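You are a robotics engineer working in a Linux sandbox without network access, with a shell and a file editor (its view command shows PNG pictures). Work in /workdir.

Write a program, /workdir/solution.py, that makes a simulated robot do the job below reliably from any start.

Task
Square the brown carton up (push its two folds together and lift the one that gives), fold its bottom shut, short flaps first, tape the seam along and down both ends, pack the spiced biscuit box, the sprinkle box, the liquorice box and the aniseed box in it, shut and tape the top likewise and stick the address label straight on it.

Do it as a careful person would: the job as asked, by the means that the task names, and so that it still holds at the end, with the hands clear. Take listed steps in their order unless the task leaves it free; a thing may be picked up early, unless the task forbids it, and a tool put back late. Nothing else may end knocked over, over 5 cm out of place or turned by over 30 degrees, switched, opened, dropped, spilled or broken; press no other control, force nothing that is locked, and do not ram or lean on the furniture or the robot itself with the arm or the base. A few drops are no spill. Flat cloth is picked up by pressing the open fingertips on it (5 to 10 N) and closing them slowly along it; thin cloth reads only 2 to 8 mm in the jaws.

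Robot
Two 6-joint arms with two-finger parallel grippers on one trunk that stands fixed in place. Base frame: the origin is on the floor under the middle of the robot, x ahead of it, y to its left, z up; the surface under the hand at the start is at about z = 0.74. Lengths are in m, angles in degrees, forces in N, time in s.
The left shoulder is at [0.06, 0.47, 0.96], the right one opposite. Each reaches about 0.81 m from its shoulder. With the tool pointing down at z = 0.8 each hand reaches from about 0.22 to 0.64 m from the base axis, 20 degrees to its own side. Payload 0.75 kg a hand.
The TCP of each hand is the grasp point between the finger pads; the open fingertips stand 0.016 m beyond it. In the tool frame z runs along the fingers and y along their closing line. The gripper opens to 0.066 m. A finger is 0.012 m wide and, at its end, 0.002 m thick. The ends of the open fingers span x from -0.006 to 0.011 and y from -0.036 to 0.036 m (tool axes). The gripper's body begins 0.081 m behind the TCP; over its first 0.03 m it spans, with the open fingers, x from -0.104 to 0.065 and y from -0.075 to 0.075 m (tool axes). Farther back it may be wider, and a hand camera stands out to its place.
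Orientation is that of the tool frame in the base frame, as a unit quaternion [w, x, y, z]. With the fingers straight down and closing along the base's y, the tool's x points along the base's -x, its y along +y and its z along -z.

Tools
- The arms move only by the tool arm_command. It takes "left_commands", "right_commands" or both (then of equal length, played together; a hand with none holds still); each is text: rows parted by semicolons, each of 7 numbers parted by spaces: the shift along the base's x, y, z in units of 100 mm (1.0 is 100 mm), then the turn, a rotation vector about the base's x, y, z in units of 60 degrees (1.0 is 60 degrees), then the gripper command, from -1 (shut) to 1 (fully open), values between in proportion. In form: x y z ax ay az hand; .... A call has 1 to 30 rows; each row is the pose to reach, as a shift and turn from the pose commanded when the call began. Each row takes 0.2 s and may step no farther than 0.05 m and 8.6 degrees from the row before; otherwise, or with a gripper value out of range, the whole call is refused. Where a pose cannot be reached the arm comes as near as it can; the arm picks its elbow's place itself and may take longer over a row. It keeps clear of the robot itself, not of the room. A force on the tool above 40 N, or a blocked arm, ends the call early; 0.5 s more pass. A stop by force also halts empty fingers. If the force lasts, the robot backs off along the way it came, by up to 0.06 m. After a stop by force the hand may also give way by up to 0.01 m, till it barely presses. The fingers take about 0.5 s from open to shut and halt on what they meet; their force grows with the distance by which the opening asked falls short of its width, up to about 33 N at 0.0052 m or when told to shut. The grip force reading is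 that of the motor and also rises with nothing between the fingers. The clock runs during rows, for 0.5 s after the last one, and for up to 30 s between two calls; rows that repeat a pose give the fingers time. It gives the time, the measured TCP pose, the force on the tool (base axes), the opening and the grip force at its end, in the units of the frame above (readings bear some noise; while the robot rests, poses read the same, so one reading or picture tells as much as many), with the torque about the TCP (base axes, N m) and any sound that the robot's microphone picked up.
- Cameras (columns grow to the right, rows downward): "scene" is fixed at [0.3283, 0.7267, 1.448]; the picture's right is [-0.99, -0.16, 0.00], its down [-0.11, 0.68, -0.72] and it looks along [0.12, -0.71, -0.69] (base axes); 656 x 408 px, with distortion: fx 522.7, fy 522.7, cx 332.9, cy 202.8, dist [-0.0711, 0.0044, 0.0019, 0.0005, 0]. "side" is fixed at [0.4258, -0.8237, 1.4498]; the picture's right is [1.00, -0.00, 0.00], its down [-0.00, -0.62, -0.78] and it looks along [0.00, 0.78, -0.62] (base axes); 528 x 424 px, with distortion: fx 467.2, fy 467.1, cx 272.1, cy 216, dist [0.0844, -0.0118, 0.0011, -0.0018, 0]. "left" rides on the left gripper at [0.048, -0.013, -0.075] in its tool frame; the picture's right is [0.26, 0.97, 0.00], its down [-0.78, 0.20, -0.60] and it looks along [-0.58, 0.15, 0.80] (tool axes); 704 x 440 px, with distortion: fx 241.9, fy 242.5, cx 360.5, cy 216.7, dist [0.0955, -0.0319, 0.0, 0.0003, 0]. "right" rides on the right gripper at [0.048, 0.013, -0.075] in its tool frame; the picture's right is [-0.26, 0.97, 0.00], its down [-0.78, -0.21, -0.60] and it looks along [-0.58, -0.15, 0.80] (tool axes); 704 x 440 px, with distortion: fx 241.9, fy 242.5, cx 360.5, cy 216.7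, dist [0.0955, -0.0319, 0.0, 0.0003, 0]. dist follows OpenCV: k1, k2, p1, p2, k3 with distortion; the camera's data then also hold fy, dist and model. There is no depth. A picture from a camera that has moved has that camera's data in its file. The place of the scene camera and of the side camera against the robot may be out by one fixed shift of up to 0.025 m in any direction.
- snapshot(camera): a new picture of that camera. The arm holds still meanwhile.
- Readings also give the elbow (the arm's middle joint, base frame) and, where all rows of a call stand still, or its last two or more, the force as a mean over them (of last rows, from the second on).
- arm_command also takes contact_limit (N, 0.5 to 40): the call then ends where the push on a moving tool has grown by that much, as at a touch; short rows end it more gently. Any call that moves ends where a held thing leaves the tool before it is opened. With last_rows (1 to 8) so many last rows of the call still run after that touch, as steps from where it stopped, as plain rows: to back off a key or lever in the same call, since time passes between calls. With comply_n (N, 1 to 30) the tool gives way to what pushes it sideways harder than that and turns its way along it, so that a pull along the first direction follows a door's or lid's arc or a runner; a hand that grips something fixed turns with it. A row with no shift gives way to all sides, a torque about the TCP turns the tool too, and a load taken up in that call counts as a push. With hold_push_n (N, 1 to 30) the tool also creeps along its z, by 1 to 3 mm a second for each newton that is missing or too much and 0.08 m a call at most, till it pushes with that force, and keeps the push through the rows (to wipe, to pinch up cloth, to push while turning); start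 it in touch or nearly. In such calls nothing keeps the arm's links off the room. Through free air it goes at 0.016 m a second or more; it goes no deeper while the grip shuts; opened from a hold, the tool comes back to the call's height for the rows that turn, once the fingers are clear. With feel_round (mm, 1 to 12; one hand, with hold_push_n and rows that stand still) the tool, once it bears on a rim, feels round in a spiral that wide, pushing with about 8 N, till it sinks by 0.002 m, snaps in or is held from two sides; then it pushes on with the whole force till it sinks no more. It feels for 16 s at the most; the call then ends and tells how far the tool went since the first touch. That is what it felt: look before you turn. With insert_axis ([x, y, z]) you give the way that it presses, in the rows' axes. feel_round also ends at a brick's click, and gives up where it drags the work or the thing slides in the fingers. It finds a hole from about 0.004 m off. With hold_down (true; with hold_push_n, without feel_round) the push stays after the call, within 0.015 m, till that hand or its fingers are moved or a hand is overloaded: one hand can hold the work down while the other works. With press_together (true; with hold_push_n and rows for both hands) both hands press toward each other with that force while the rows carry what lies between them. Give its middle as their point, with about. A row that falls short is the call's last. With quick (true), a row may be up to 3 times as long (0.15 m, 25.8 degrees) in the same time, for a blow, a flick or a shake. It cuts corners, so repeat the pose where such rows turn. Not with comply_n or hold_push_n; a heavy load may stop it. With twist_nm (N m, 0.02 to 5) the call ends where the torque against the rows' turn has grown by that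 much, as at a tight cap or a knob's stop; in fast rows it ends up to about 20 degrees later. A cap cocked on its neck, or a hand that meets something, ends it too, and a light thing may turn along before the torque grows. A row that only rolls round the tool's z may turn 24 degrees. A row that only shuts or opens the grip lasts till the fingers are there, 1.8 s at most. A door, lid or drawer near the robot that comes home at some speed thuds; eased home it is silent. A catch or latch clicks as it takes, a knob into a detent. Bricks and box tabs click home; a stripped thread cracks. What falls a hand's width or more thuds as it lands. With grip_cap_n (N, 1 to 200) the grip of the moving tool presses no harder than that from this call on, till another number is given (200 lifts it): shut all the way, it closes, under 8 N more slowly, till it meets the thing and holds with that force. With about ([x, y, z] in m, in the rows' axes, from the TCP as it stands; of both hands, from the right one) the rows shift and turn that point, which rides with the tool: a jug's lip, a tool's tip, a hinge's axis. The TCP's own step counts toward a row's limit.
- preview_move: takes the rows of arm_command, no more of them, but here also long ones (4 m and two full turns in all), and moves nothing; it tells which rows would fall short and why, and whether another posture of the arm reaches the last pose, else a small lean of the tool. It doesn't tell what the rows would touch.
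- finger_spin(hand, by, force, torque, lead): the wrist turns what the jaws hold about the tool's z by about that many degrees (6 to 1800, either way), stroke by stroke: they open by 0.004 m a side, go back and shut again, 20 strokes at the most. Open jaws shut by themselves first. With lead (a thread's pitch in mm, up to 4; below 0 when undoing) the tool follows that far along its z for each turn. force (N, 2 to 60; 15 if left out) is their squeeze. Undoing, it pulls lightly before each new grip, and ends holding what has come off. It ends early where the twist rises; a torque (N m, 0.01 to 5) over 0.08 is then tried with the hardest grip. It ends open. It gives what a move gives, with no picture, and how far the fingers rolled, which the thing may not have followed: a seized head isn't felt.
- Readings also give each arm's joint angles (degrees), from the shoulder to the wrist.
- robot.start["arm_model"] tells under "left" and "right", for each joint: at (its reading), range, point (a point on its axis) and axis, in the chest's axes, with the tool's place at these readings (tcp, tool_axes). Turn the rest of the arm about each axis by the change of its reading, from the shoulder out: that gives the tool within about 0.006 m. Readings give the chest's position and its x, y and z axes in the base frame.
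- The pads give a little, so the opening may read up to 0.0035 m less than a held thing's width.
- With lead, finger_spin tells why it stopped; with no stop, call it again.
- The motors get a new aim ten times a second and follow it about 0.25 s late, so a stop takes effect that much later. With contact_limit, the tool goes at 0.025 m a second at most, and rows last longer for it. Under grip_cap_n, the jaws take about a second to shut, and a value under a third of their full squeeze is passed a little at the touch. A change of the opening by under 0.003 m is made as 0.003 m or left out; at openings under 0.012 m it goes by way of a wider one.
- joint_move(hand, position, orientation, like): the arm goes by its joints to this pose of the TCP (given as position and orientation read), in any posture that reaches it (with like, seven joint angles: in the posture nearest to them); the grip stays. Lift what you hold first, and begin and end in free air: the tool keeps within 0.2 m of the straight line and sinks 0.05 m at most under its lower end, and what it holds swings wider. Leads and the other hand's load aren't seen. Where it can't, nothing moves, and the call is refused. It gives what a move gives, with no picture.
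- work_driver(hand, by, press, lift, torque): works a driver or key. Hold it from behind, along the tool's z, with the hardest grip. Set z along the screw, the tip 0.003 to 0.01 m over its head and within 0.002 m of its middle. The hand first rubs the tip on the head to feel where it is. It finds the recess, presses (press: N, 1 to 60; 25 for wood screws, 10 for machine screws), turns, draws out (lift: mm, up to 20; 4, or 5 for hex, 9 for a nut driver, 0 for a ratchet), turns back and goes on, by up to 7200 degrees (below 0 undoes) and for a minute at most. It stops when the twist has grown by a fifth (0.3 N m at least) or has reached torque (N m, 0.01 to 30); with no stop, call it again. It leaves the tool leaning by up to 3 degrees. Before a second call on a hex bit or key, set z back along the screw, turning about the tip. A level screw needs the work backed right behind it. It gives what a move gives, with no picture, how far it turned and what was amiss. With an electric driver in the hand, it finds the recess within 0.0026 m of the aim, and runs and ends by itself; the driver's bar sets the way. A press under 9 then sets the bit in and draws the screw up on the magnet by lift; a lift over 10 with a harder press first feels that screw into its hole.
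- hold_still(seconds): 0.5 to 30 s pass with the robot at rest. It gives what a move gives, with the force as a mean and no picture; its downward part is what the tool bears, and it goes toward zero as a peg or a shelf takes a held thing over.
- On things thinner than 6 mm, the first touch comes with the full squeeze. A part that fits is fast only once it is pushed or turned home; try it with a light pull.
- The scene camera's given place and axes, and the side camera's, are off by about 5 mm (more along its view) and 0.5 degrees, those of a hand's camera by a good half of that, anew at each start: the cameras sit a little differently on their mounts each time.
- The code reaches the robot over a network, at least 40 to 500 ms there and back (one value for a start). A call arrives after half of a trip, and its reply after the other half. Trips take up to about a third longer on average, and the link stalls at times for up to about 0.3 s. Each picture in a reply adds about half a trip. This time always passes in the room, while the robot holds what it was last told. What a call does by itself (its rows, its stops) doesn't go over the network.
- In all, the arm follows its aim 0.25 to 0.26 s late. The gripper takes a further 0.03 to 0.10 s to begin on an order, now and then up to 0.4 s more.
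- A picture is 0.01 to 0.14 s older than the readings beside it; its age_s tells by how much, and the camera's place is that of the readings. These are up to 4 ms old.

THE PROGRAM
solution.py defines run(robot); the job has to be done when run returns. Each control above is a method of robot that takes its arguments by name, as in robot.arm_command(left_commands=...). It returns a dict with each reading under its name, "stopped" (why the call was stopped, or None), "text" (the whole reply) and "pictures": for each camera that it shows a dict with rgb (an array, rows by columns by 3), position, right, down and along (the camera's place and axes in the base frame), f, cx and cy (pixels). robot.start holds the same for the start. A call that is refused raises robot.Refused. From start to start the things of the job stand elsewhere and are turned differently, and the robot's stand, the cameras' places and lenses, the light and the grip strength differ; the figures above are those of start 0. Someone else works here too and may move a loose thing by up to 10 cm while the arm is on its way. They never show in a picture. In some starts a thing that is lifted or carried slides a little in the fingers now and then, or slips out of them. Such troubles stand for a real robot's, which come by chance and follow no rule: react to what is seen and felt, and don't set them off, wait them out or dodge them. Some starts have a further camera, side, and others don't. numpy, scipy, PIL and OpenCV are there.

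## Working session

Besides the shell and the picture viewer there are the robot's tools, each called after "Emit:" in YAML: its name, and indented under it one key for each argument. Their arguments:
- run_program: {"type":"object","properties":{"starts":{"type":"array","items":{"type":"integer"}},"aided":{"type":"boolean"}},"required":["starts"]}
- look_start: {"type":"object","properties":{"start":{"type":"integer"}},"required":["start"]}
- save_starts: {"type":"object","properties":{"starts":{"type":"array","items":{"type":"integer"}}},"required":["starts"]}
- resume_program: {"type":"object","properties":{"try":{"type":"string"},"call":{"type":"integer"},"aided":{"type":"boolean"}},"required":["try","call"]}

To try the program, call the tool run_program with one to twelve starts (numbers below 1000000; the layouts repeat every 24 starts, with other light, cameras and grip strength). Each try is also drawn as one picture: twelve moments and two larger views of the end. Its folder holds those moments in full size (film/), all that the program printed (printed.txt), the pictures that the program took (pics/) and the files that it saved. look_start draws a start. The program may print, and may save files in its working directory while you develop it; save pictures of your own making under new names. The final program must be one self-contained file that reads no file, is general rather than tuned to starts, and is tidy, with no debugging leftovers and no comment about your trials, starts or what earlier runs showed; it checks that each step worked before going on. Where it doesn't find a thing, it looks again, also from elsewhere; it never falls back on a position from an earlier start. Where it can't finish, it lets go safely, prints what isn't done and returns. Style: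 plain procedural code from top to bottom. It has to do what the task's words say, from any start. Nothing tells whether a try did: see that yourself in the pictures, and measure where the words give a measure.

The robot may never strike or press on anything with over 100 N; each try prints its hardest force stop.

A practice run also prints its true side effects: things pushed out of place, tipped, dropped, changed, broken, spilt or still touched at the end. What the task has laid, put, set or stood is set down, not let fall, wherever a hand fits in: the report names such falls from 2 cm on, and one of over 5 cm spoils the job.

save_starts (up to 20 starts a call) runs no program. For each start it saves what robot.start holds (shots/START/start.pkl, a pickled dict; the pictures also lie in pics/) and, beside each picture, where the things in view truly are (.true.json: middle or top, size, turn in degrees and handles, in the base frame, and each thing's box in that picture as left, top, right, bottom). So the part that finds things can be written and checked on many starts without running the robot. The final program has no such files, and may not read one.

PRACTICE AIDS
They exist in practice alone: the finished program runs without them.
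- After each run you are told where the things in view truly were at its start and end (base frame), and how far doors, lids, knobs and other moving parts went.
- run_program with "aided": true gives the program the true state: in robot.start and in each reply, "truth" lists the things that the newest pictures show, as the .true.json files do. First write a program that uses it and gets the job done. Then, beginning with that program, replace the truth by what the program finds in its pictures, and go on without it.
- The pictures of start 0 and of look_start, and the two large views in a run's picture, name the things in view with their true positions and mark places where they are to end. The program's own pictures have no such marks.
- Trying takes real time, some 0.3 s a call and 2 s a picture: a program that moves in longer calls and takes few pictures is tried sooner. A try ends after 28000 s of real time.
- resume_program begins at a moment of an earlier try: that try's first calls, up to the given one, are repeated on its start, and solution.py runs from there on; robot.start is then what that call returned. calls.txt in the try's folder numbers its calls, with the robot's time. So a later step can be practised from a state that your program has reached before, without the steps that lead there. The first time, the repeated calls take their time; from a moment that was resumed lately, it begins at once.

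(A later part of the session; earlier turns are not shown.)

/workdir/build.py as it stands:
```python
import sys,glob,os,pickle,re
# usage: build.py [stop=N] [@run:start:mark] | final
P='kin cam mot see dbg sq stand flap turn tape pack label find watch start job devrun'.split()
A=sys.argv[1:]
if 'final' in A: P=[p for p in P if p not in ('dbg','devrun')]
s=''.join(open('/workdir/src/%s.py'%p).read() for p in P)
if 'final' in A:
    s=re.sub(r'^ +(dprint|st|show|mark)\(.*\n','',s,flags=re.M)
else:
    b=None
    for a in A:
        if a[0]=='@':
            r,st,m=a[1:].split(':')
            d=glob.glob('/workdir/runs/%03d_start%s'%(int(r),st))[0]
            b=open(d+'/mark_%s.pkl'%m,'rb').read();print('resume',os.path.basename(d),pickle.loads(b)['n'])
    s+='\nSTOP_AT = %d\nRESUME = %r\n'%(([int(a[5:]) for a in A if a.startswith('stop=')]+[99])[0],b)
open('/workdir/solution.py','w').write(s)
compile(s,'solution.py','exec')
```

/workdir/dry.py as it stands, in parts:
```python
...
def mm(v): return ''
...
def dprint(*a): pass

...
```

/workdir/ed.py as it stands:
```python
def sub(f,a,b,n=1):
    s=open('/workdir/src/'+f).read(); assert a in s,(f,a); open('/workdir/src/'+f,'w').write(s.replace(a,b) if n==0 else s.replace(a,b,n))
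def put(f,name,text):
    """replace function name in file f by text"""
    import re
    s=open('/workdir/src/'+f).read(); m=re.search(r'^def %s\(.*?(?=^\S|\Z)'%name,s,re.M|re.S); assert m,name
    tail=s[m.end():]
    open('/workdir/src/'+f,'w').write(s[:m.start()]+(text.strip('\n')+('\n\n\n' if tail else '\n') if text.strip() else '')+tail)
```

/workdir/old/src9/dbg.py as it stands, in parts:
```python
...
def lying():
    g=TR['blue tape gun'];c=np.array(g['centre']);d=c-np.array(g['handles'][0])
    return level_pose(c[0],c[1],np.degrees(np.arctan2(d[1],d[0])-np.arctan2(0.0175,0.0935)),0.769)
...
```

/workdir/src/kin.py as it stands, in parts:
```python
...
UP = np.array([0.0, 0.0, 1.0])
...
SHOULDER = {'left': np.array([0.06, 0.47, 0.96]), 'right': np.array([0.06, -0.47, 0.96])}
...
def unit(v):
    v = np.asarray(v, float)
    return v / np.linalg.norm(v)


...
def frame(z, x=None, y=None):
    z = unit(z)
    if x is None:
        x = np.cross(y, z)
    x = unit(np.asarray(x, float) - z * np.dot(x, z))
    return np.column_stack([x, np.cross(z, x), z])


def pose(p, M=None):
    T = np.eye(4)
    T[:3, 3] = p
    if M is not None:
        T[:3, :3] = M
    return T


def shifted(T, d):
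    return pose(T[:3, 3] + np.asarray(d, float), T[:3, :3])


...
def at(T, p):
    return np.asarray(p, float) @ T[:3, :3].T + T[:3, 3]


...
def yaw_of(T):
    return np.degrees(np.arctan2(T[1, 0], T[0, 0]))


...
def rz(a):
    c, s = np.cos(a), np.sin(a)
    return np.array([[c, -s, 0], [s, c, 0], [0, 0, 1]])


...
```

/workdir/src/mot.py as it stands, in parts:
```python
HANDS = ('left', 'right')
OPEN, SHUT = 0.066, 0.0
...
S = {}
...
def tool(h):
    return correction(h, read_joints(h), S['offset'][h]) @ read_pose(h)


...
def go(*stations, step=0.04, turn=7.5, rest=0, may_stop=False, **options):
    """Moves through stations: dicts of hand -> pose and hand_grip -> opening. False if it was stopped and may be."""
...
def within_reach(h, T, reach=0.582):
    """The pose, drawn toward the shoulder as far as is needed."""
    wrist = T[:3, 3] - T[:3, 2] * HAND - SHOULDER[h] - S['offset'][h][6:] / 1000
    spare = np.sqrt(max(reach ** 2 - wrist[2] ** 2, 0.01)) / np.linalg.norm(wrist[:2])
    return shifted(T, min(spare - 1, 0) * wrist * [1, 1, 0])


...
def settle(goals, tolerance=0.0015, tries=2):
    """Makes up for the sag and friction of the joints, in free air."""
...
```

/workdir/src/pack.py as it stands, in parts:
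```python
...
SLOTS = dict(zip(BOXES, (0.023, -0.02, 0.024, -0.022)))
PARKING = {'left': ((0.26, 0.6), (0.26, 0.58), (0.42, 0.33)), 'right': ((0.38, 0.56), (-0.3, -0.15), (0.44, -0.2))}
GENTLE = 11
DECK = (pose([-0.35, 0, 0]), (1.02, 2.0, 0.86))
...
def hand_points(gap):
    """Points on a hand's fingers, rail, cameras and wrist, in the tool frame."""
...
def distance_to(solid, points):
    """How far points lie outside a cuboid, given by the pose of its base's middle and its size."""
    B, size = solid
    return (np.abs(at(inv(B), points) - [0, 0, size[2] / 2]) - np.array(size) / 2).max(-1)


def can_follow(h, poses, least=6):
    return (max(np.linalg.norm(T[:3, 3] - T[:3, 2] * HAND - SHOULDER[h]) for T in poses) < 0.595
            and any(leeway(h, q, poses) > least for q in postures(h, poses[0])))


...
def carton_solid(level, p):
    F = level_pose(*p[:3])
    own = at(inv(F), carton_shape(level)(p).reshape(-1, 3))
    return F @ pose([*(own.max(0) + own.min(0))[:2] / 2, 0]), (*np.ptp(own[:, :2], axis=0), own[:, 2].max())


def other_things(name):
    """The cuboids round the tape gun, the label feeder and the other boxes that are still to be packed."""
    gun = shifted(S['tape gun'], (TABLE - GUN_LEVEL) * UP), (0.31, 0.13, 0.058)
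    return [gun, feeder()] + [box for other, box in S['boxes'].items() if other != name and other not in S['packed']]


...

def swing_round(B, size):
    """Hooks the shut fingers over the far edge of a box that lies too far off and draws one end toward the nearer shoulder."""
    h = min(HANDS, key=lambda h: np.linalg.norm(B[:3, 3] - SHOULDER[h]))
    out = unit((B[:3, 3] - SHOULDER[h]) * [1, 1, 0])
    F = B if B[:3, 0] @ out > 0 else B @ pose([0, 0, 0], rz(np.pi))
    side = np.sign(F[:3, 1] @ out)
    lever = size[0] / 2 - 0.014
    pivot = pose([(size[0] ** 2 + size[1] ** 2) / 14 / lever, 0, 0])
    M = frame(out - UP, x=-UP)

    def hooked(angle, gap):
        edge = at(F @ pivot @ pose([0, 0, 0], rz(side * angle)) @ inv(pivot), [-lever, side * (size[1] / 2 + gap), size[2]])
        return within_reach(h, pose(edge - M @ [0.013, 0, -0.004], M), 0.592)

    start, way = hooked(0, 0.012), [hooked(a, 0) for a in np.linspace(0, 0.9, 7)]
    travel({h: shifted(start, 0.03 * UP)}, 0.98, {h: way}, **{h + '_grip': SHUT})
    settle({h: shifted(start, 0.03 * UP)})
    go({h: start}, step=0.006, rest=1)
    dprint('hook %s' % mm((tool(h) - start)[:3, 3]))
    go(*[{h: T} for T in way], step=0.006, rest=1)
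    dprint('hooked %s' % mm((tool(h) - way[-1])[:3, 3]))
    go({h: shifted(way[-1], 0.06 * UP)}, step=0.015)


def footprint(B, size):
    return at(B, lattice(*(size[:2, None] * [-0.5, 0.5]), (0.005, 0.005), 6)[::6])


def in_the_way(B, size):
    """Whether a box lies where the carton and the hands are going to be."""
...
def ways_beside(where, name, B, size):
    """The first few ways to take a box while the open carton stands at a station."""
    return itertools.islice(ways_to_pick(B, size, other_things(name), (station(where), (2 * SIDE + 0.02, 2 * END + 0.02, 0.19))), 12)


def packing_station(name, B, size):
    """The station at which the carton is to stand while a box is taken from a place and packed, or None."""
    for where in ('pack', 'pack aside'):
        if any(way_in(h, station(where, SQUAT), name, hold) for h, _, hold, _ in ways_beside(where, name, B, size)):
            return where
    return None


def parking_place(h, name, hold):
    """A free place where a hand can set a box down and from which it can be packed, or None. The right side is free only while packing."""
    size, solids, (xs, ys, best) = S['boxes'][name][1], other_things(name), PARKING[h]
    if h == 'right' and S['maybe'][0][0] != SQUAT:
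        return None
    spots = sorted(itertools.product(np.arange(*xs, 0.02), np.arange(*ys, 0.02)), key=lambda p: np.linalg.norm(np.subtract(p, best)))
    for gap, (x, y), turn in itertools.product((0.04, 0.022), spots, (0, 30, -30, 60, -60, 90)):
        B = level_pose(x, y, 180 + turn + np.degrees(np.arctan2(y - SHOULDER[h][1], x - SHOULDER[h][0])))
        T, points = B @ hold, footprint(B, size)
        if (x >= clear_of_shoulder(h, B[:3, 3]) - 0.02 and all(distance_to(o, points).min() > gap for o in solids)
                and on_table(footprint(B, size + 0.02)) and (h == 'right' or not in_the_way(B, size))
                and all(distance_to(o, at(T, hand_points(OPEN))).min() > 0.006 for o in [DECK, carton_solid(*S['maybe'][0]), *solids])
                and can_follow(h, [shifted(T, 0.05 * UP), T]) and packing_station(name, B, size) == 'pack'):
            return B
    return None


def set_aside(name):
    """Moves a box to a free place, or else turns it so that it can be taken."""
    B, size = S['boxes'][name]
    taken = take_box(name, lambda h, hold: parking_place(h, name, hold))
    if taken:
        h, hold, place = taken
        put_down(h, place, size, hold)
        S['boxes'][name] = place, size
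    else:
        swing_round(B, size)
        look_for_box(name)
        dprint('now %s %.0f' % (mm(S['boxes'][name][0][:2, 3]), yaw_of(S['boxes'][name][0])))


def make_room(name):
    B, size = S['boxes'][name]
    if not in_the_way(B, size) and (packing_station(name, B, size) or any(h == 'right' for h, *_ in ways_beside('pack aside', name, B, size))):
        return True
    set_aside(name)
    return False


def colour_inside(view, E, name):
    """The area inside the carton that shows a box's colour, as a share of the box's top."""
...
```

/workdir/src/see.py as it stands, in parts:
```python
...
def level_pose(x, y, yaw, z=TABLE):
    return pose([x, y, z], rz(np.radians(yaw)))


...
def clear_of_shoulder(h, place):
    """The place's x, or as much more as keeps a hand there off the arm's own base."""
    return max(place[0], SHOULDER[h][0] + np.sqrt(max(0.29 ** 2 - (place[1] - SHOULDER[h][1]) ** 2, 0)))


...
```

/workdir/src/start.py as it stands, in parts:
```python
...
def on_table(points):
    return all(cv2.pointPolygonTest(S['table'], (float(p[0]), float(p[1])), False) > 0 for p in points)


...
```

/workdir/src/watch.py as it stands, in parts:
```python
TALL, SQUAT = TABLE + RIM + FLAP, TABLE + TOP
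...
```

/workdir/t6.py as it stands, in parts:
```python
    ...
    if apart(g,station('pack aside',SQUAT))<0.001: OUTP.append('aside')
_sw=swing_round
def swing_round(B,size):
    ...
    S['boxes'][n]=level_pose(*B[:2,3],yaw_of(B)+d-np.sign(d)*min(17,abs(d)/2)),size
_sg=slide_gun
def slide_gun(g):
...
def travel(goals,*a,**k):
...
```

```bash
cd /workdir; python3 - <<'E'
from ed import *
put('pack.py','swing_round','''def draw_nearer(B, size):
    """Hooks the shut fingers over the far edge of a box that lies too far off, and draws it toward the nearer shoulder with a turn."""
    h = min(HANDS, key=lambda h: np.linalg.norm(B[:3, 3] - SHOULDER[h]))
    out = unit((B[:3, 3] - SHOULDER[h]) * [1, 1, 0])
    cos, sin = (out @ B[:3, :2]) * np.sign(out @ B[:3, 0])
    edge = at(B, [-np.sign(out @ B[:3, 0]) * abs(sin) * 0.28 * size[0], 0, size[2]]) + out * min(size[1] / 2 / abs(sin), size[0] / 2 / cos)
    for lean in np.radians(range(15, 46, 5)):
        M = frame(np.tan(lean) * rz(-0.2 * sin) @ out - UP, x=-UP)
        start = pose(edge + 0.012 * out - M @ [0.012, 0, -0.002], M)
        if can_follow(h, [start]):
            break
    start = within_reach(h, start, 0.592)
    way = [pose(edge - 0.045 * s * out, rz(0.4 * s * sin)) @ shifted(start, -edge) for s in np.linspace(0, 1, 6)]
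    travel({h: shifted(start, 0.03 * UP)}, 0.98, {h: way}, **{h + '_grip': SHUT})
    settle({h: shifted(start, 0.03 * UP)})
    go({h: start}, step=0.006, rest=1)
    dprint('hook %.0f %s' % (np.degrees(lean), mm((tool(h) - start)[:3, 3])))
    go(*[{h: T} for T in way], step=0.006, rest=1)
    dprint('hooked %s' % mm((tool(h) - way[-1])[:3, 3]))
    go({h: within_reach(h, shifted(way[-1], 0.01 * out + 0.06 * UP))}, step=0.015)
''')
sub('pack.py','swing_round(B, size)\n        look','draw_nearer(B, size)\n        look')
sub('pack.py','"""Moves a box to a free place, or else turns it so that it can be taken."""','"""Moves a box to a free place, or else draws it nearer so that it can be taken."""')
sub('pack.py',"""PARKING = {'left': ((0.26, 0.6), (0.26, 0.58), (0.42, 0.33)), 'right': ((0.38, 0.56), (-0.3, -0.15), (0.44, -0.2))}""",
"""PARKING = {'left': ((0.26, 0.6), (0.26, 0.58), (0.42, 0.33)), 'right': ((0.38, 0.56), (-0.3, -0.15), (0.44, -0.2)),
           'beyond': ((0.58, 0.7), (-0.2, 0.0), (0.62, -0.08))}""")
put('pack.py','parking_place','''def parking_place(h, name, hold):
    """A free place where a hand can set a box down for later, or None. The right side is free only while packing."""
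    (lying, size), solids = S['boxes'][name], other_things(name)
    zone = 'beyond' if h == 'right' and S['maybe'][0][0] != SQUAT else h
    if zone == 'beyond' and lying[1, 3] > -0.04:
        return None
    xs, ys, best = PARKING[zone]
    spots = sorted(itertools.product(np.arange(*xs, 0.02), np.arange(*ys, 0.02)), key=lambda p: np.linalg.norm(np.subtract(p, best)))
    for gap, (x, y), turn in itertools.product((0.04, 0.022), spots, (0, 30, -30, 60, -60, 90)):
        B = level_pose(x, y, 180 + turn + np.degrees(np.arctan2(y - SHOULDER[h][1], x - SHOULDER[h][0])))
        T, points = B @ hold, footprint(B, size)
        if (x >= clear_of_shoulder(h, B[:3, 3]) - 0.02 and all(distance_to(o, points).min() > gap for o in solids)
                and on_table(footprint(B, size + 0.02)) and (zone == 'right' or not in_the_way(B, size))
                and all(distance_to(o, at(T, hand_points(OPEN))).min() > 0.006 for o in [DECK, carton_solid(*S['maybe'][0]), *solids])
                and can_follow(h, [shifted(T, 0.05 * UP), T]) and (zone == 'beyond' or packing_station(name, B, size) == 'pack')):
            return B
    return None
''')
put('pack.py','make_room','''def make_room(name):
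    """Sees that a box is out of the way and can be taken later. One that is left to the right hand is seen to while packing."""
    B, size = S['boxes'][name]
    if not in_the_way(B, size) and (B[1, 3] < 0 or packing_station(name, B, size)
                                    or any(h == 'right' for h, *_ in ways_beside('pack aside', name, B, size))):
        return True
    set_aside(name)
    return False
''')
s=open('t6.py').read()
a=s.index('_sw=swing_round');b=s.index('_sg=slide_gun')
s=s[:a]+'''_sw=draw_nearer
def draw_nearer(B,size):
    _sw(B,size);n=[k for k,v in S['boxes'].items() if v[0] is B][0];OUTP.append('nudge')
    h=min(HANDS,key=lambda h:np.linalg.norm(B[:3,3]-SHOULDER[h]));o=(B[:3,3]-SHOULDER[h]);a=np.degrees(np.arctan2(o[1],o[0]));d=(a-yaw_of(B)+90)%180-90
    S['boxes'][n]=level_pose(*(B[:2,3]-0.035*unit(o[:2])),yaw_of(B)+20*np.sin(np.radians(d))),size
'''+s[b:]
open('t6.py','w').write(s)
E
grep -n "def unit" -A3 src/kin.py; timeout 550 python3 t6.py q 7 11 14 15 17 23 9
```

```text
18:def unit(v):
19-    v = np.asarray(v, float)
20-    return v / np.linalg.norm(v)
21-
he liquorice box calls 17 rows 134 hand-hand 261 | l lim -0 q5 16 reach 13 table 41 deck 113 | r lim 47 q5 79 reach 135 table 308 deck 191 |
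re the carton up calls 25 rows 288 hand-hand 137 | l lim 2 q5 31 reach 12 table 3 deck 135 | r lim 13 q5 33 reach 18 table 47 deck 160 |
  SWEEP he carton over watch left carton 13 (18 113) at 2/23 [  26.   56.   25.   32.  107. -101.]
 the carton over calls 18 rows 223 hand-hand 143 | l lim 8 q5 43 reach 3 table 42 deck 141 | r lim 18 q5 18 reach 23 table 42 deck 80 |
= 7 ['nudge']
DRY: left unreachable/jump call 4 row 4 [0.693 0.112 0.777] [ 26.  69.  35.  22.  32. -30.] None
DRY: left unreachable/jump call 5 row 0 [0.693 0.112 0.777] [ 26.  69.  35.  22.  32. -30.] None
he liquorice box calls 17 rows 133 hand-hand 150 | l lim -0 q5 17 reach 12 table 45 deck 74 | r lim 47 q5 79 reach 135 table 308 deck 191 |
= 11 ['nudge']
= 14 ['nudge']
DRY: right unreachable/jump call 164 row 4 [ 0.652 -0.047  0.777] [ 39.  69.  35. -22.  32.  30.] None
DRY: right unreachable/jump call 165 row 0 [ 0.652 -0.047  0.777] [ 39.  69.  35. -22.  32.  30.] None
he liquorice box calls 16 rows 161 hand-hand 143 | l lim 19 q5 63 reach 41 table 88 deck 133 | r lim -0 q5 8 reach 12 table 45 deck 9 |
= 15 ['aside', 'nudge']
DRY: left unreachable/jump call 4 row 4 [0.672 0.071 0.779] [ 35.  69.  35. -14.  30.  19.] None
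DRY: left unreachable/jump call 5 row 0 [0.672 0.071 0.779] [ 35.  69.  35. -14.  30.  19.] None
 the aniseed box calls 17 rows 115 hand-hand 144 | l lim -0 q5 16 reach 12 table 46 deck 149 | r lim 47 q5 79 reach 135 table 308 deck 191 |
= 17 ['nudge']
re the carton up calls 26 rows 298 hand-hand 137 | l lim 18 q5 26 reach 21 table 3 deck 122 | r lim 20 q5 18 reach 43 table 47 deck 74 |
  SWEEP ape the bottom return_gun right feeder 6 (154 11) at 39/57 [-17. -15. 139.  33.  26.  53.]
  SWEEP tape the top return_gun right feeder 9 (153 14) at 37/57 [-17. -15. 138.  34.  29.  35.]
= 23 ['nudge', 'slide 60 -50', 'slide -56 39']
  SWEEP tape the top tape_seam right carton 10 (143 28) at 34/40 [ 25.  27.  54.  26.  69. -35.]
= 9 ['aside']
```

```bash
cd /workdir; python3 - <<'E'
from ed import *
sub('pack.py',"start = within_reach(h, start, 0.592)","start = within_reach(h, start, 0.585)")
sub('pack.py',"out * min(size[1] / 2 / abs(sin), size[0] / 2 / cos)","out / 2 / max(abs(sin) / size[1], cos / size[0])")
E
timeout 500 python3 t6.py q 11 && python3 build.py && grep -c . solution.py
```

```text
he liquorice box calls 17 rows 132 hand-hand 150 | l lim 2 q5 15 reach 19 table 41 deck 74 | r lim 47 q5 79 reach 135 table 308 deck 191 |
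= 11 ['nudge']
1786
```

Emit:
run_program:
  starts: [0,4,9,11,15,18,17,20]
  aided: true

```text
start 0: the program ran to its end; ended at 1439 s after 919 calls; force stops 0; side effects: none; picture: runs/121_start0/film.png
truly, at the start (base frame, m): brown carton middle [0.339, -0.108, 0.742], turned -88.0 degrees; spiced biscuit box middle [0.395, 0.128, 0.76], turned 179.0 degrees; brown carton inside top [0.294, -0.109, 0.828], turned -88.0 degrees; sprinkle box middle [0.26, 0.277, 0.76], turned -170.0 degrees; liquorice box middle [0.46, 0.296, 0.755], turned -80.0 degrees; aniseed box middle [0.536, 0.037, 0.756], turned 128.0 degrees; address label middle [0.635, -0.374, 0.815], turned -123.0 degrees; brown carton back wall middle [0.343, -0.278, 0.752], turned to 178.0 degrees (shut 90.0, open 0.0); brown carton back top flap middle [0.437, -0.276, 0.752], turned to 0.0 degrees (shut 90.0, open 0.0); brown carton front top flap middle [0.432, -0.106, 0.742], turned to 0.0 degrees (shut 90.0, open 0.0); brown carton left wall middle [0.338, -0.073, 0.749], turned to 2.0 degrees (shut 90.0, open 0.0); brown carton right wall middle [0.344, -0.313, 0.745], turned to 2.0 degrees (shut 90.0, open 0.0); brown carton left top flap middle [0.428, -0.071, 0.749], turned to 0.0 degrees (shut 90.0, open 0.0); brown carton right top flap middle [0.434, -0.311, 0.745], turned to -0.0 degrees (shut 90.0, open 0.0); brown carton back bottom flap middle [0.249, -0.28, 0.752], turned to 0.0 degrees (shut 90.0, open 0.0); brown carton front bottom flap middle [0.245, -0.111, 0.742], turned to 0.0 degrees (shut 90.0, open 0.0)
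truly, at the end (base frame, m): brown carton middle [0.461, -0.025, 0.792], turned -68.0 degrees; address label middle [0.34, -0.076, 0.845], turned 23.0 degrees; brown carton right top flap middle [0.41, -0.133, 0.837], turned to 92.9 degrees (shut 90.0, open 0.0); brown carton right wall middle [0.427, -0.173, 0.792], turned to 88.8 degrees (shut 90.0, open 0.0); brown carton back top flap middle [0.342, -0.078, 0.843], turned to 90.2 degrees (shut 90.0, open 0.0); brown carton back wall middle [0.302, -0.094, 0.792], turned to 91.2 degrees (shut 90.0, open 0.0); brown carton front top flap middle [0.421, -0.042, 0.843], turned to 90.2 degrees (shut 90.0, open 0.0); brown carton left wall middle [0.336, 0.053, 0.792], turned to 88.8 degrees (shut 90.0, open 0.0); brown carton left top flap middle [0.353, 0.014, 0.839], turned to 89.9 degrees (shut 90.0, open 0.0); blue tape gun middle [0.353, -0.537, 0.769], turned -20.0 degrees; label feeder middle [0.657, -0.388, 0.777], turned -123.0 degrees
truly, parts that move: brown carton back wall turns from 90 (shut) to 0 (open) degrees: 178 at the start, 45 to 178 on the way, 91.2 at the end; brown carton back top flap turns from 90 (shut) to 0 (open) degrees: 0 at the start, -9.9 to 90.3 on the way, 90.2 at the end; brown carton front top flap turns from 90 (shut) to 0 (open) degrees: 0 at the start, -4.9 to 90.3 on the way, 90.2 at the end; brown carton left wall turns from 90 (shut) to 0 (open) degrees: 2 at the start, 2 to 135 on the way, 88.8 at the end; brown carton right wall turns from 90 (shut) to 0 (open) degrees: 2 at the start, 2 to 135 on the way, 88.8 at the end; brown carton left top flap turns from 90 (shut) to 0 (open) degrees: 0 at the start, 0 to 97.1 on the way, 89.9 at the end; brown carton right top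 flap turns from 90 (shut) to 0 (open) degrees: -0 at the start, -0 to 172 on the way, 92.9 at the end; brown carton back bottom flap turns from 90 (shut) to 0 (open) degrees: 0 at the start, -14.5 to 90.3 on the way, 90 at the end
all done

start 4: the program ran to its end; ended at 739 s after 445 calls; force stops 0; side effects: none; picture: runs/121_start4/film.png
truly, at the start (base frame, m): brown carton middle [0.35, 0.015, 0.742], turned -66.0 degrees; spiced biscuit box middle [0.279, 0.335, 0.76], turned 45.0 degrees; brown carton inside top [0.309, -0.003, 0.828], turned -66.0 degrees; sprinkle box middle [0.412, 0.25, 0.76], turned 66.0 degrees; liquorice box middle [0.548, 0.125, 0.755], turned 92.0 degrees; aniseed box middle [0.567, 0.337, 0.756], turned -142.0 degrees; address label middle [0.588, -0.298, 0.815], turned -98.0 degrees; brown carton back bottom flap middle [0.332, -0.178, 0.752], turned to 0.0 degrees (shut 90.0, open 0.0); brown carton back wall middle [0.418, -0.141, 0.752], turned to 178.0 degrees (shut 90.0, open 0.0); brown carton front bottom flap middle [0.264, -0.023, 0.742], turned to 0.0 degrees (shut 90.0, open 0.0); brown carton left bottom flap middle [0.254, 0.011, 0.749], turned to 0.0 degrees (shut 90.0, open 0.0); brown carton left wall middle [0.336, 0.047, 0.749], turned to 2.0 degrees (shut 90.0, open 0.0); brown carton back top flap middle [0.504, -0.103, 0.752], turned to 0.0 degrees (shut 90.0, open 0.0); brown carton front top flap middle [0.436, 0.052, 0.742], turned to 0.0 degrees (shut 90.0, open 0.0); brown carton left top flap middle [0.419, 0.083, 0.749], turned to 0.0 degrees (shut 90.0, open 0.0); blue tape gun middle [0.366, -0.365, 0.769], turned -1.0 degrees
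truly, at the end (base frame, m): brown carton middle [0.328, -0.161, 0.876], turned -42.0 degrees; spiced biscuit box middle [0.279, 0.335, 0.76], turned 45.0 degrees; brown carton inside top [0.385, -0.096, 0.921], turned -42.0 degrees; sprinkle box middle [0.418, 0.321, 0.76], turned -112.0 degrees; liquorice box middle [0.477, 0.444, 0.755], turned 176.0 degrees; aniseed box middle [0.567, 0.337, 0.756], turned -142.0 degrees; address label middle [0.588, -0.298, 0.815], turned -98.0 degrees; brown carton front bottom flap middle [0.348, -0.138, 0.958], turned to 44.6 degrees (shut 90.0, open 0.0); brown carton right bottom flap middle [0.446, -0.149, 0.925], turned to 88.3 degrees (shut 90.0, open 0.0); brown carton right wall middle [0.478, -0.178, 0.876], turned to 88.6 degrees (shut 90.0, open 0.0); brown carton back bottom flap middle [0.425, -0.058, 0.956], turned to 47.4 degrees (shut 90.0, open 0.0); brown carton left bottom flap middle [0.328, -0.045, 0.925], turned to 88.1 degrees (shut 90.0, open 0.0); blue tape gun middle [0.392, -0.358, 0.769], turned -2.0 degrees; brown carton front top flap middle [0.328, -0.16, 0.783], turned to 0.8 degrees (shut 90.0, open 0.0); brown carton right top flap middle [0.478, -0.179, 0.787], turned to 0.0 degrees (shut 90.0, open 0.0); brown carton left wall middle [0.296, -0.016, 0.876], turned to 88.6 degrees (shut 90.0, open 0.0)
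truly, parts that move: brown carton back bottom flap turns from 90 (shut) to 0 (open) degrees: 0 at the start, -15.1 to 82 on the way, 47.4 at the end; brown carton back wall turns from 90 (shut) to 0 (open) degrees: 178 at the start, 45 to 178 on the way, 91.4 at the end; brown carton front bottom flap turns from 90 (shut) to 0 (open) degrees: 0 at the start, -2.8 to 89.1 on the way, 44.6 at the end; brown carton left bottom flap turns from 90 (shut) to 0 (open) degrees: 0 at the start, 0 to 97.7 on the way, 88.1 at the end; brown carton left wall turns from 90 (shut) to 0 (open) degrees: 2 at the start, 2 to 135 on the way, 88.6 at the end; brown carton back top flap turns from 90 (shut) to 0 (open) degrees: 0 at the start, -2.6 to 3.3 on the way, -0.3 at the end; brown carton front top flap turns from 90 (shut) to 0 (open) degrees: 0 at the start, 0 to 1.1 on the way, 0.8 at the end; brown carton left top flap turns from 90 (shut) to 0 (open) degrees: 0 at the start, 0 to 0 on the way, -0 at the end
NOT DONE tape the bottom

start 9: the program ran to its end; ended at 1156 s after 714 calls; force stops 0; side effects: none; picture: runs/121_start9/film.png
truly, at the start (base frame, m): brown carton middle [0.4, 0.085, 0.742], turned -90.0 degrees; spiced biscuit box middle [0.409, 0.431, 0.76], turned -92.0 degrees; brown carton inside top [0.355, 0.085, 0.828], turned -90.0 degrees; sprinkle box middle [0.404, 0.282, 0.76], turned 164.0 degrees; liquorice box middle [0.595, 0.325, 0.755], turned 17.0 degrees; aniseed box middle [0.593, -0.02, 0.756], turned 51.0 degrees; address label middle [0.615, -0.27, 0.815], turned -90.0 degrees; brown carton left bottom flap middle [0.31, 0.12, 0.749], turned to 0.0 degrees (shut 90.0, open 0.0); brown carton left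 wall middle [0.4, 0.12, 0.749], turned to 2.0 degrees (shut 90.0, open 0.0); brown carton front bottom flap middle [0.306, 0.085, 0.742], turned to 0.0 degrees (shut 90.0, open 0.0); brown carton left top flap middle [0.49, 0.12, 0.749], turned to 0.0 degrees (shut 90.0, open 0.0); brown carton front top flap middle [0.494, 0.085, 0.742], turned to 0.0 degrees (shut 90.0, open 0.0); blue tape gun middle [0.409, -0.343, 0.769], turned -10.0 degrees
truly, at the end (base frame, m): brown carton middle [0.465, -0.023, 0.792], turned -67.0 degrees; address label middle [0.345, -0.079, 0.845], turned 23.0 degrees; brown carton right top flap middle [0.415, -0.131, 0.837], turned to 92.7 degrees (shut 90.0, open 0.0); blue tape gun middle [0.407, -0.35, 0.769], turned -13.0 degrees; brown carton right wall middle [0.433, -0.17, 0.792], turned to 88.9 degrees (shut 90.0, open 0.0); brown carton back top flap middle [0.346, -0.077, 0.843], turned to 90.2 degrees (shut 90.0, open 0.0); brown carton back wall middle [0.306, -0.093, 0.792], turned to 91.1 degrees (shut 90.0, open 0.0); brown carton front top flap middle [0.425, -0.04, 0.843], turned to 90.2 degrees (shut 90.0, open 0.0); brown carton left wall middle [0.337, 0.054, 0.792], turned to 88.9 degrees (shut 90.0, open 0.0); brown carton left top flap middle [0.355, 0.015, 0.839], turned to 89.9 degrees (shut 90.0, open 0.0); label feeder middle [0.641, -0.27, 0.777], turned -90.0 degrees
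truly, parts that move: brown carton left bottom flap turns from 90 (shut) to 0 (open) degrees: 0 at the start, 0 to 100.2 on the way, 89.7 at the end; brown carton left wall turns from 90 (shut) to 0 (open) degrees: 2 at the start, 2 to 135 on the way, 88.9 at the end; brown carton front bottom flap turns from 90 (shut) to 0 (open) degrees: 0 at the start, -2.8 to 90.3 on the way, 90 at the end; brown carton left top flap turns from 90 (shut) to 0 (open) degrees: 0 at the start, 0 to 99.2 on the way, 89.9 at the end; brown carton front top flap turns from 90 (shut) to 0 (open) degrees: 0 at the start, -3.7 to 90.3 on the way, 90.2 at the end; brown carton right wall turns from 90 (shut) to 0 (open) degrees: 2 at the start, 2 to 88.9 on the way, 88.9 at the end; brown carton back bottom flap turns from 90 (shut) to 0 (open) degrees: 0 at the start, -12 to 90.3 on the way, 90 at the end; brown carton back wall turns from 90 (shut) to 0 (open) degrees: 178 at the start, 45 to 178 on the way, 91.1 at the end
all done

start 11: the program ran to its end; ended at 1179 s after 761 calls; force stops 0; side effects: none; picture: runs/121_start11/film.png
truly, at the start (base frame, m): brown carton middle [0.362, 0.106, 0.742], turned -81.0 degrees; spiced biscuit box middle [0.388, 0.316, 0.76], turned 8.0 degrees; brown carton inside top [0.318, 0.099, 0.828], turned -81.0 degrees; sprinkle box middle [0.542, 0.435, 0.76], turned -15.0 degrees; liquorice box middle [0.653, 0.115, 0.755], turned -112.0 degrees; aniseed box middle [0.574, 0.249, 0.756], turned 3.0 degrees; address label middle [0.676, -0.27, 0.815], turned -86.0 degrees; brown carton back wall middle [0.389, -0.062, 0.752], turned to 178.0 degrees (shut 90.0, open 0.0); brown carton back bottom flap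 middle [0.296, -0.077, 0.752], turned to 0.0 degrees (shut 90.0, open 0.0); brown carton back top flap middle [0.482, -0.047, 0.752], turned to 0.0 degrees (shut 90.0, open 0.0); brown carton front bottom flap middle [0.269, 0.091, 0.742], turned to 0.0 degrees (shut 90.0, open 0.0); brown carton left wall middle [0.356, 0.14, 0.749], turned to 2.0 degrees (shut 90.0, open 0.0); brown carton left bottom flap middle [0.267, 0.126, 0.749], turned to 0.0 degrees (shut 90.0, open 0.0); brown carton front top flap middle [0.454, 0.121, 0.742], turned to 0.0 degrees (shut 90.0, open 0.0); brown carton left top flap middle [0.445, 0.155, 0.749], turned to 0.0 degrees (shut 90.0, open 0.0); blue tape gun middle [0.444, -0.3, 0.769], turned -10.0 degrees
truly, at the end (base frame, m): brown carton middle [0.447, 0.049, 0.792], turned -33.0 degrees; liquorice box middle [0.388, 0.037, 0.802], turned -33.0 degrees; address label middle [0.676, -0.27, 0.815], turned -86.0 degrees; brown carton back top flap middle [0.372, -0.074, 0.874], turned to 43.6 degrees (shut 90.0, open 0.0); blue tape gun middle [0.445, -0.299, 0.769], turned -10.0 degrees; brown carton back wall middle [0.356, -0.099, 0.792], turned to 91.1 degrees (shut 90.0, open 0.0); brown carton right top flap middle [0.468, -0.068, 0.838], turned to 92.1 degrees (shut 90.0, open 0.0); brown carton front top flap middle [0.429, 0.02, 0.87], turned to 51.1 degrees (shut 90.0, open 0.0); brown carton left top flap middle [0.336, 0.018, 0.841], turned to 88.2 degrees (shut 90.0, open 0.0); brown carton left wall middle [0.299, 0.04, 0.792], turned to 88.9 degrees (shut 90.0, open 0.0); brown carton right wall middle [0.504, -0.091, 0.792], turned to 88.9 degrees (shut 90.0, open 0.0)
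truly, parts that move: brown carton back wall turns from 90 (shut) to 0 (open) degrees: 178 at the start, 45 to 178 on the way, 91.1 at the end; brown carton back bottom flap turns from 90 (shut) to 0 (open) degrees: 0 at the start, -15.1 to 90.3 on the way, 90 at the end; brown carton back top flap turns from 90 (shut) to 0 (open) degrees: 0 at the start, -9.4 to 86.2 on the way, 43.6 at the end; brown carton front bottom flap turns from 90 (shut) to 0 (open) degrees: 0 at the start, -3 to 90.3 on the way, 90 at the end; brown carton left wall turns from 90 (shut) to 0 (open) degrees: 2 at the start, 2 to 135 on the way, 88.9 at the end; brown carton left bottom flap turns from 90 (shut) to 0 (open) degrees: 0 at the start, 0 to 101.9 on the way, 89.7 at the end; brown carton front top flap turns from 90 (shut) to 0 (open) degrees: 0 at the start, -3.2 to 88.8 on the way, 51.1 at the end; brown carton left top flap turns from 90 (shut) to 0 (open) degrees: 0 at the start, 0 to 99.4 on the way, 88.2 at the end
NOT DONE tape the top

start 15: the program ran to its end; ended at 1499 s after 904 calls; force stops 0; side effects: none; picture: runs/121_start15/film.png
truly, at the start (base frame, m): brown carton middle [0.405, 0.013, 0.742], turned -77.0 degrees; spiced biscuit box middle [0.343, 0.317, 0.76], turned 86.0 degrees; brown carton inside top [0.362, 0.002, 0.828], turned -77.0 degrees; sprinkle box middle [0.541, 0.359, 0.76], turned -97.0 degrees; liquorice box middle [0.639, -0.077, 0.755], turned 131.0 degrees; aniseed box middle [0.596, 0.095, 0.756], turned -77.0 degrees; address label middle [0.713, -0.361, 0.815], turned -97.0 degrees; brown carton left bottom flap middle [0.309, 0.026, 0.749], turned to 0.0 degrees (shut 90.0, open 0.0); brown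 carton left wall middle [0.397, 0.047, 0.749], turned to 2.0 degrees (shut 90.0, open 0.0); brown carton front bottom flap middle [0.314, -0.009, 0.742], turned to 0.0 degrees (shut 90.0, open 0.0); brown carton left top flap middle [0.485, 0.067, 0.749], turned to 0.0 degrees (shut 90.0, open 0.0); brown carton front top flap middle [0.496, 0.034, 0.742], turned to 0.0 degrees (shut 90.0, open 0.0); brown carton back bottom flap middle [0.352, -0.174, 0.752], turned to 0.0 degrees (shut 90.0, open 0.0); brown carton back wall middle [0.444, -0.153, 0.752], turned to 178.0 degrees (shut 90.0, open 0.0); blue tape gun middle [0.396, -0.373, 0.769], turned -10.0 degrees
truly, at the end (base frame, m): brown carton middle [0.453, 0.027, 0.792], turned -80.0 degrees; liquorice box middle [0.409, 0.056, 0.802], turned -81.0 degrees; aniseed box middle [0.324, 0.017, 0.802], turned -82.0 degrees; address label middle [0.713, -0.361, 0.815], turned -97.0 degrees; blue tape gun middle [0.4, -0.373, 0.769], turned -13.0 degrees; brown carton left top flap middle [0.354, 0.088, 0.841], turned to 88.2 degrees (shut 90.0, open 0.0); brown carton left wall middle [0.346, 0.131, 0.792], turned to 88.9 degrees (shut 90.0, open 0.0); brown carton right top flap middle [0.38, -0.067, 0.837], turned to 92.9 degrees (shut 90.0, open 0.0); brown carton right wall middle [0.388, -0.109, 0.792], turned to 88.9 degrees (shut 90.0, open 0.0); brown carton front top flap middle [0.419, 0.021, 0.87], turned to 51.2 degrees (shut 90.0, open 0.0); brown carton back top flap middle [0.312, -0.001, 0.874], turned to 44.7 degrees (shut 90.0, open 0.0); brown carton right bottom flap middle [0.38, -0.067, 0.745], turned to 89.7 degrees (shut 90.0, open 0.0); brown carton back wall middle [0.282, -0.006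, 0.792], turned to 91.1 degrees (shut 90.0, open 0.0)
truly, parts that move: brown carton left bottom flap turns from 90 (shut) to 0 (open) degrees: 0 at the start, 0 to 98.6 on the way, 89.7 at the end; brown carton left wall turns from 90 (shut) to 0 (open) degrees: 2 at the start, 2 to 135 on the way, 88.9 at the end; brown carton front bottom flap turns from 90 (shut) to 0 (open) degrees: 0 at the start, -2.8 to 90.3 on the way, 90 at the end; brown carton left top flap turns from 90 (shut) to 0 (open) degrees: 0 at the start, 0 to 97.6 on the way, 88.2 at the end; brown carton front top flap turns from 90 (shut) to 0 (open) degrees: 0 at the start, -4.2 to 88.9 on the way, 51.2 at the end; brown carton back bottom flap turns from 90 (shut) to 0 (open) degrees: 0 at the start, -13.8 to 90.3 on the way, 90 at the end; brown carton back wall turns from 90 (shut) to 0 (open) degrees: 178 at the start, 45 to 178 on the way, 91.1 at the end; brown carton right bottom flap turns from 90 (shut) to 0 (open) degrees: -0 at the start, -0.1 to 143.5 on the way, 89.7 at the end
NOT DONE tape the top

start 18: the program ran to its end; ended at 1243 s after 703 calls; force stops 0; side effects: none; picture: runs/121_start18/film.png
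truly, at the start (base frame, m): brown carton middle [0.45, 0.035, 0.742], turned -90.0 degrees; spiced biscuit box middle [0.371, 0.256, 0.76], turned 163.0 degrees; brown carton inside top [0.405, 0.035, 0.828], turned -90.0 degrees; sprinkle box middle [0.468, 0.392, 0.76], turned 17.0 degrees; liquorice box middle [0.609, 0.355, 0.755], turned 0.0 degrees; aniseed box middle [0.637, 0.107, 0.756], turned -41.0 degrees; address label middle [0.665, -0.32, 0.815], turned -90.0 degrees; brown carton front bottom flap middle [0.356, 0.035, 0.742], turned to 0.0 degrees (shut 90.0, open 0.0); brown carton back bottom flap middle [0.356, -0.135, 0.752], turned to 0.0 degrees (shut 90.0, open 0.0); brown carton left bottom flap middle [0.36, 0.07, 0.749], turned to 0.0 degrees (shut 90.0, open 0.0); brown carton right bottom flap middle [0.36, -0.17, 0.745], turned to -0.0 degrees (shut 90.0, open 0.0); brown carton back wall middle [0.45, -0.135, 0.752], turned to 178.0 degrees (shut 90.0, open 0.0); brown carton left wall middle [0.45, 0.07, 0.749], turned to 2.0 degrees (shut 90.0, open 0.0); brown carton right wall middle [0.45, -0.17, 0.745], turned to 2.0 degrees (shut 90.0, open 0.0); brown carton left top flap middle [0.54, 0.07, 0.749], turned to 0.0 degrees (shut 90.0, open 0.0); brown carton front top flap middle [0.544, 0.035, 0.742], turned to 0.0 degrees (shut 90.0, open 0.0)
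truly, at the end (base frame, m): brown carton middle [0.472, -0.03, 0.792], turned -68.0 degrees; address label middle [0.354, -0.076, 0.845], turned 21.0 degrees; brown carton right top flap middle [0.421, -0.137, 0.837], turned to 93.4 degrees (shut 90.0, open 0.0); brown carton back top flap middle [0.352, -0.081, 0.843], turned to 90.2 degrees (shut 90.0, open 0.0); brown carton right wall middle [0.437, -0.176, 0.792], turned to 88.9 degrees (shut 90.0, open 0.0); brown carton back wall middle [0.312, -0.097, 0.792], turned to 91.1 degrees (shut 90.0, open 0.0); blue tape gun middle [0.462, -0.385, 0.769], turned -10.0 degrees; brown carton front top flap middle [0.432, -0.046, 0.843], turned to 90.2 degrees (shut 90.0, open 0.0); brown carton left wall middle [0.347, 0.05, 0.792], turned to 88.9 degrees (shut 90.0, open 0.0); brown carton left top flap middle [0.363, 0.01, 0.839], turned to 89.9 degrees (shut 90.0, open 0.0); label feeder middle [0.691, -0.32, 0.777], turned -90.0 degrees
truly, parts that move: brown carton front bottom flap turns from 90 (shut) to 0 (open) degrees: 0 at the start, -3.1 to 90.3 on the way, 90 at the end; brown carton back bottom flap turns from 90 (shut) to 0 (open) degrees: 0 at the start, -14.6 to 90.3 on the way, 90.1 at the end; brown carton left bottom flap turns from 90 (shut) to 0 (open) degrees: 0 at the start, -0.2 to 99.5 on the way, 89.7 at the end; brown carton right bottom flap turns from 90 (shut) to 0 (open) degrees: -0 at the start, -0 to 143 on the way, 89.7 at the end; brown carton back wall turns from 90 (shut) to 0 (open) degrees: 178 at the start, 45 to 178 on the way, 91.1 at the end; brown carton left wall turns from 90 (shut) to 0 (open) degrees: 2 at the start, 2 to 135 on the way, 88.9 at the end; brown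 carton right wall turns from 90 (shut) to 0 (open) degrees: 2 at the start, 2 to 88.9 on the way, 88.9 at the end; brown carton left top flap turns from 90 (shut) to 0 (open) degrees: 0 at the start, 0 to 97.6 on the way, 89.9 at the end
all done

start 17: the program ran to its end; ended at 302 s after 181 calls; force stops 0; side effects: none; picture: runs/121_start17/film.png
truly, at the start (base frame, m): brown carton middle [0.462, -0.078, 0.742], turned -89.0 degrees; spiced biscuit box middle [0.634, 0.261, 0.76], turned 125.0 degrees; brown carton inside top [0.418, -0.078, 0.828], turned -89.0 degrees; sprinkle box middle [0.31, 0.336, 0.76], turned -88.0 degrees; liquorice box middle [0.403, 0.325, 0.755], turned 63.0 degrees; aniseed box middle [0.653, 0.092, 0.756], turned -172.0 degrees; address label middle [0.665, -0.37, 0.815], turned -90.0 degrees; brown carton left bottom flap middle [0.372, -0.043, 0.749], turned to 0.0 degrees (shut 90.0, open 0.0); brown carton left wall middle [0.462, -0.042, 0.749], turned to 2.0 degrees (shut 90.0, open 0.0); brown carton front bottom flap middle [0.369, -0.079, 0.742], turned to 0.0 degrees (shut 90.0, open 0.0); brown carton back bottom flap middle [0.371, -0.249, 0.752], turned to 0.0 degrees (shut 90.0, open 0.0); brown carton left top flap middle [0.552, -0.041, 0.749], turned to 0.0 degrees (shut 90.0, open 0.0); brown carton front top flap middle [0.556, -0.076, 0.742], turned to 0.0 degrees (shut 90.0, open 0.0); brown carton back wall middle [0.464, -0.247, 0.752], turned to 178.0 degrees (shut 90.0, open 0.0); brown carton back top flap middle [0.558, -0.246, 0.752], turned to 0.0 degrees (shut 90.0, open 0.0)
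truly, at the end (base frame, m): brown carton middle [0.462, -0.078, 0.742], turned -89.0 degrees; spiced biscuit box middle [0.509, 0.318, 0.76], turned -107.0 degrees; brown carton inside top [0.418, -0.078, 0.828], turned -89.0 degrees; sprinkle box middle [0.31, 0.336, 0.76], turned -88.0 degrees; liquorice box middle [0.403, 0.325, 0.755], turned 63.0 degrees; aniseed box middle [0.672, 0.077, 0.756], turned -172.0 degrees; address label middle [0.665, -0.37, 0.815], turned -90.0 degrees; brown carton back bottom flap middle [0.371, -0.249, 0.752], turned to 0.0 degrees (shut 90.0, open 0.0); brown carton back wall middle [0.464, -0.247, 0.752], turned to 178.0 degrees (shut 90.0, open 0.0); blue tape gun middle [0.459, -0.443, 0.769], turned -10.0 degrees; brown carton front bottom flap middle [0.369, -0.079, 0.742], turned to 0.0 degrees (shut 90.0, open 0.0); brown carton back top flap middle [0.558, -0.246, 0.752], turned to 0.0 degrees (shut 90.0, open 0.0); brown carton left bottom flap middle [0.372, -0.043, 0.749], turned to 0.0 degrees (shut 90.0, open 0.0); brown carton left wall middle [0.462, -0.042, 0.749], turned to 2.0 degrees (shut 90.0, open 0.0); brown carton front top flap middle [0.556, -0.076, 0.742], turned to 0.0 degrees (shut 90.0, open 0.0); brown carton left top flap middle [0.552, -0.041, 0.749], turned to 0.0 degrees (shut 90.0, open 0.0)
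truly, parts that move: brown carton left bottom flap turns from 90 (shut) to 0 (open) degrees: 0 at the start, 0 to 0 on the way, 0 at the end; brown carton left wall turns from 90 (shut) to 0 (open) degrees: 2 at the start, 2 to 2 on the way, 2 at the end; brown carton front bottom flap turns from 90 (shut) to 0 (open) degrees: 0 at the start, 0 to 0 on the way, 0 at the end; brown carton back bottom flap turns from 90 (shut) to 0 (open) degrees: 0 at the start, 0 to 0 on the way, 0 at the end; brown carton left top flap turns from 90 (shut) to 0 (open) degrees: 0 at the start, 0 to 0 on the way, 0 at the end; brown carton front top flap turns from 90 (shut) to 0 (open) degrees: 0 at the start, 0 to 0 on the way, 0 at the end; brown carton back wall turns from 90 (shut) to 0 (open) degrees: 178 at the start, 178 to 178 on the way, 178 at the end; brown carton back top flap turns from 90 (shut) to 0 (open) degrees: 0 at the start, 0 to 0 on the way, 0 at the end
NOT DONE make room round the aniseed box

start 20: the program ran to its end; ended at 1397 s after 789 calls; force stops 0; side effects: none; picture: runs/121_start20/film.png
truly, at the start (base frame, m): brown carton middle [0.333, -0.134, 0.742], turned -74.0 degrees; spiced biscuit box middle [0.302, 0.122, 0.76], turned -84.0 degrees; brown carton inside top [0.291, -0.146, 0.828], turned -74.0 degrees; sprinkle box middle [0.522, 0.244, 0.76], turned 131.0 degrees; liquorice box middle [0.451, 0.105, 0.755], turned -174.0 degrees; aniseed box middle [0.645, -0.085, 0.756], turned -157.0 degrees; address label middle [0.648, -0.446, 0.815], turned -110.0 degrees; brown carton back wall middle [0.381, -0.297, 0.752], turned to 178.0 degrees (shut 90.0, open 0.0); brown carton back top flap middle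 [0.471, -0.271, 0.752], turned to 0.0 degrees (shut 90.0, open 0.0); brown carton right wall middle [0.391, -0.331, 0.745], turned to 2.0 degrees (shut 90.0, open 0.0); brown carton back bottom flap middle [0.291, -0.323, 0.752], turned to 0.0 degrees (shut 90.0, open 0.0); brown carton right top flap middle [0.477, -0.306, 0.745], turned to -0.0 degrees (shut 90.0, open 0.0); brown carton front top flap middle [0.424, -0.108, 0.742], turned to 0.0 degrees (shut 90.0, open 0.0); brown carton left wall middle [0.324, -0.1, 0.749], turned to 2.0 degrees (shut 90.0, open 0.0); brown carton left top flap middle [0.41, -0.075, 0.749], turned to 0.0 degrees (shut 90.0, open 0.0); brown carton right bottom flap middle [0.304, -0.356, 0.745], turned to -0.0 degrees (shut 90.0, open 0.0)
truly, at the end (base frame, m): brown carton middle [0.463, -0.015, 0.792], turned -68.0 degrees; address label middle [0.341, -0.061, 0.845], turned 22.0 degrees; brown carton right top flap middle [0.412, -0.122, 0.838], turned to 91.5 degrees (shut 90.0, open 0.0); brown carton right wall middle [0.428, -0.161, 0.792], turned to 88.9 degrees (shut 90.0, open 0.0); brown carton back top flap middle [0.343, -0.066, 0.843], turned to 90.2 degrees (shut 90.0, open 0.0); brown carton back wall middle [0.303, -0.082, 0.792], turned to 91.1 degrees (shut 90.0, open 0.0); brown carton left wall middle [0.338, 0.065, 0.792], turned to 88.9 degrees (shut 90.0, open 0.0); brown carton left top flap middle [0.354, 0.025, 0.839], turned to 89.9 degrees (shut 90.0, open 0.0); brown carton front top flap middle [0.423, -0.031, 0.843], turned to 90.2 degrees (shut 90.0, open 0.0); blue tape gun middle [0.427, -0.532, 0.769], turned -1.0 degrees
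truly, parts that move: brown carton back wall turns from 90 (shut) to 0 (open) degrees: 178 at the start, 45 to 178 on the way, 91.1 at the end; brown carton back top flap turns from 90 (shut) to 0 (open) degrees: 0 at the start, -8.6 to 90.3 on the way, 90.2 at the end; brown carton right wall turns from 90 (shut) to 0 (open) degrees: 2 at the start, 2 to 91.3 on the way, 88.9 at the end; brown carton back bottom flap turns from 90 (shut) to 0 (open) degrees: 0 at the start, -14.3 to 90.3 on the way, 90 at the end; brown carton right top flap turns from 90 (shut) to 0 (open) degrees: -0 at the start, -0 to 170.6 on the way, 91.5 at the end; brown carton front top flap turns from 90 (shut) to 0 (open) degrees: 0 at the start, -3.1 to 90.3 on the way, 90.2 at the end; brown carton left wall turns from 90 (shut) to 0 (open) degrees: 2 at the start, 2 to 135 on the way, 88.9 at the end; brown carton left top flap turns from 90 (shut) to 0 (open) degrees: 0 at the start, -0.1 to 98.1 on the way, 89.9 at the end
all done
```

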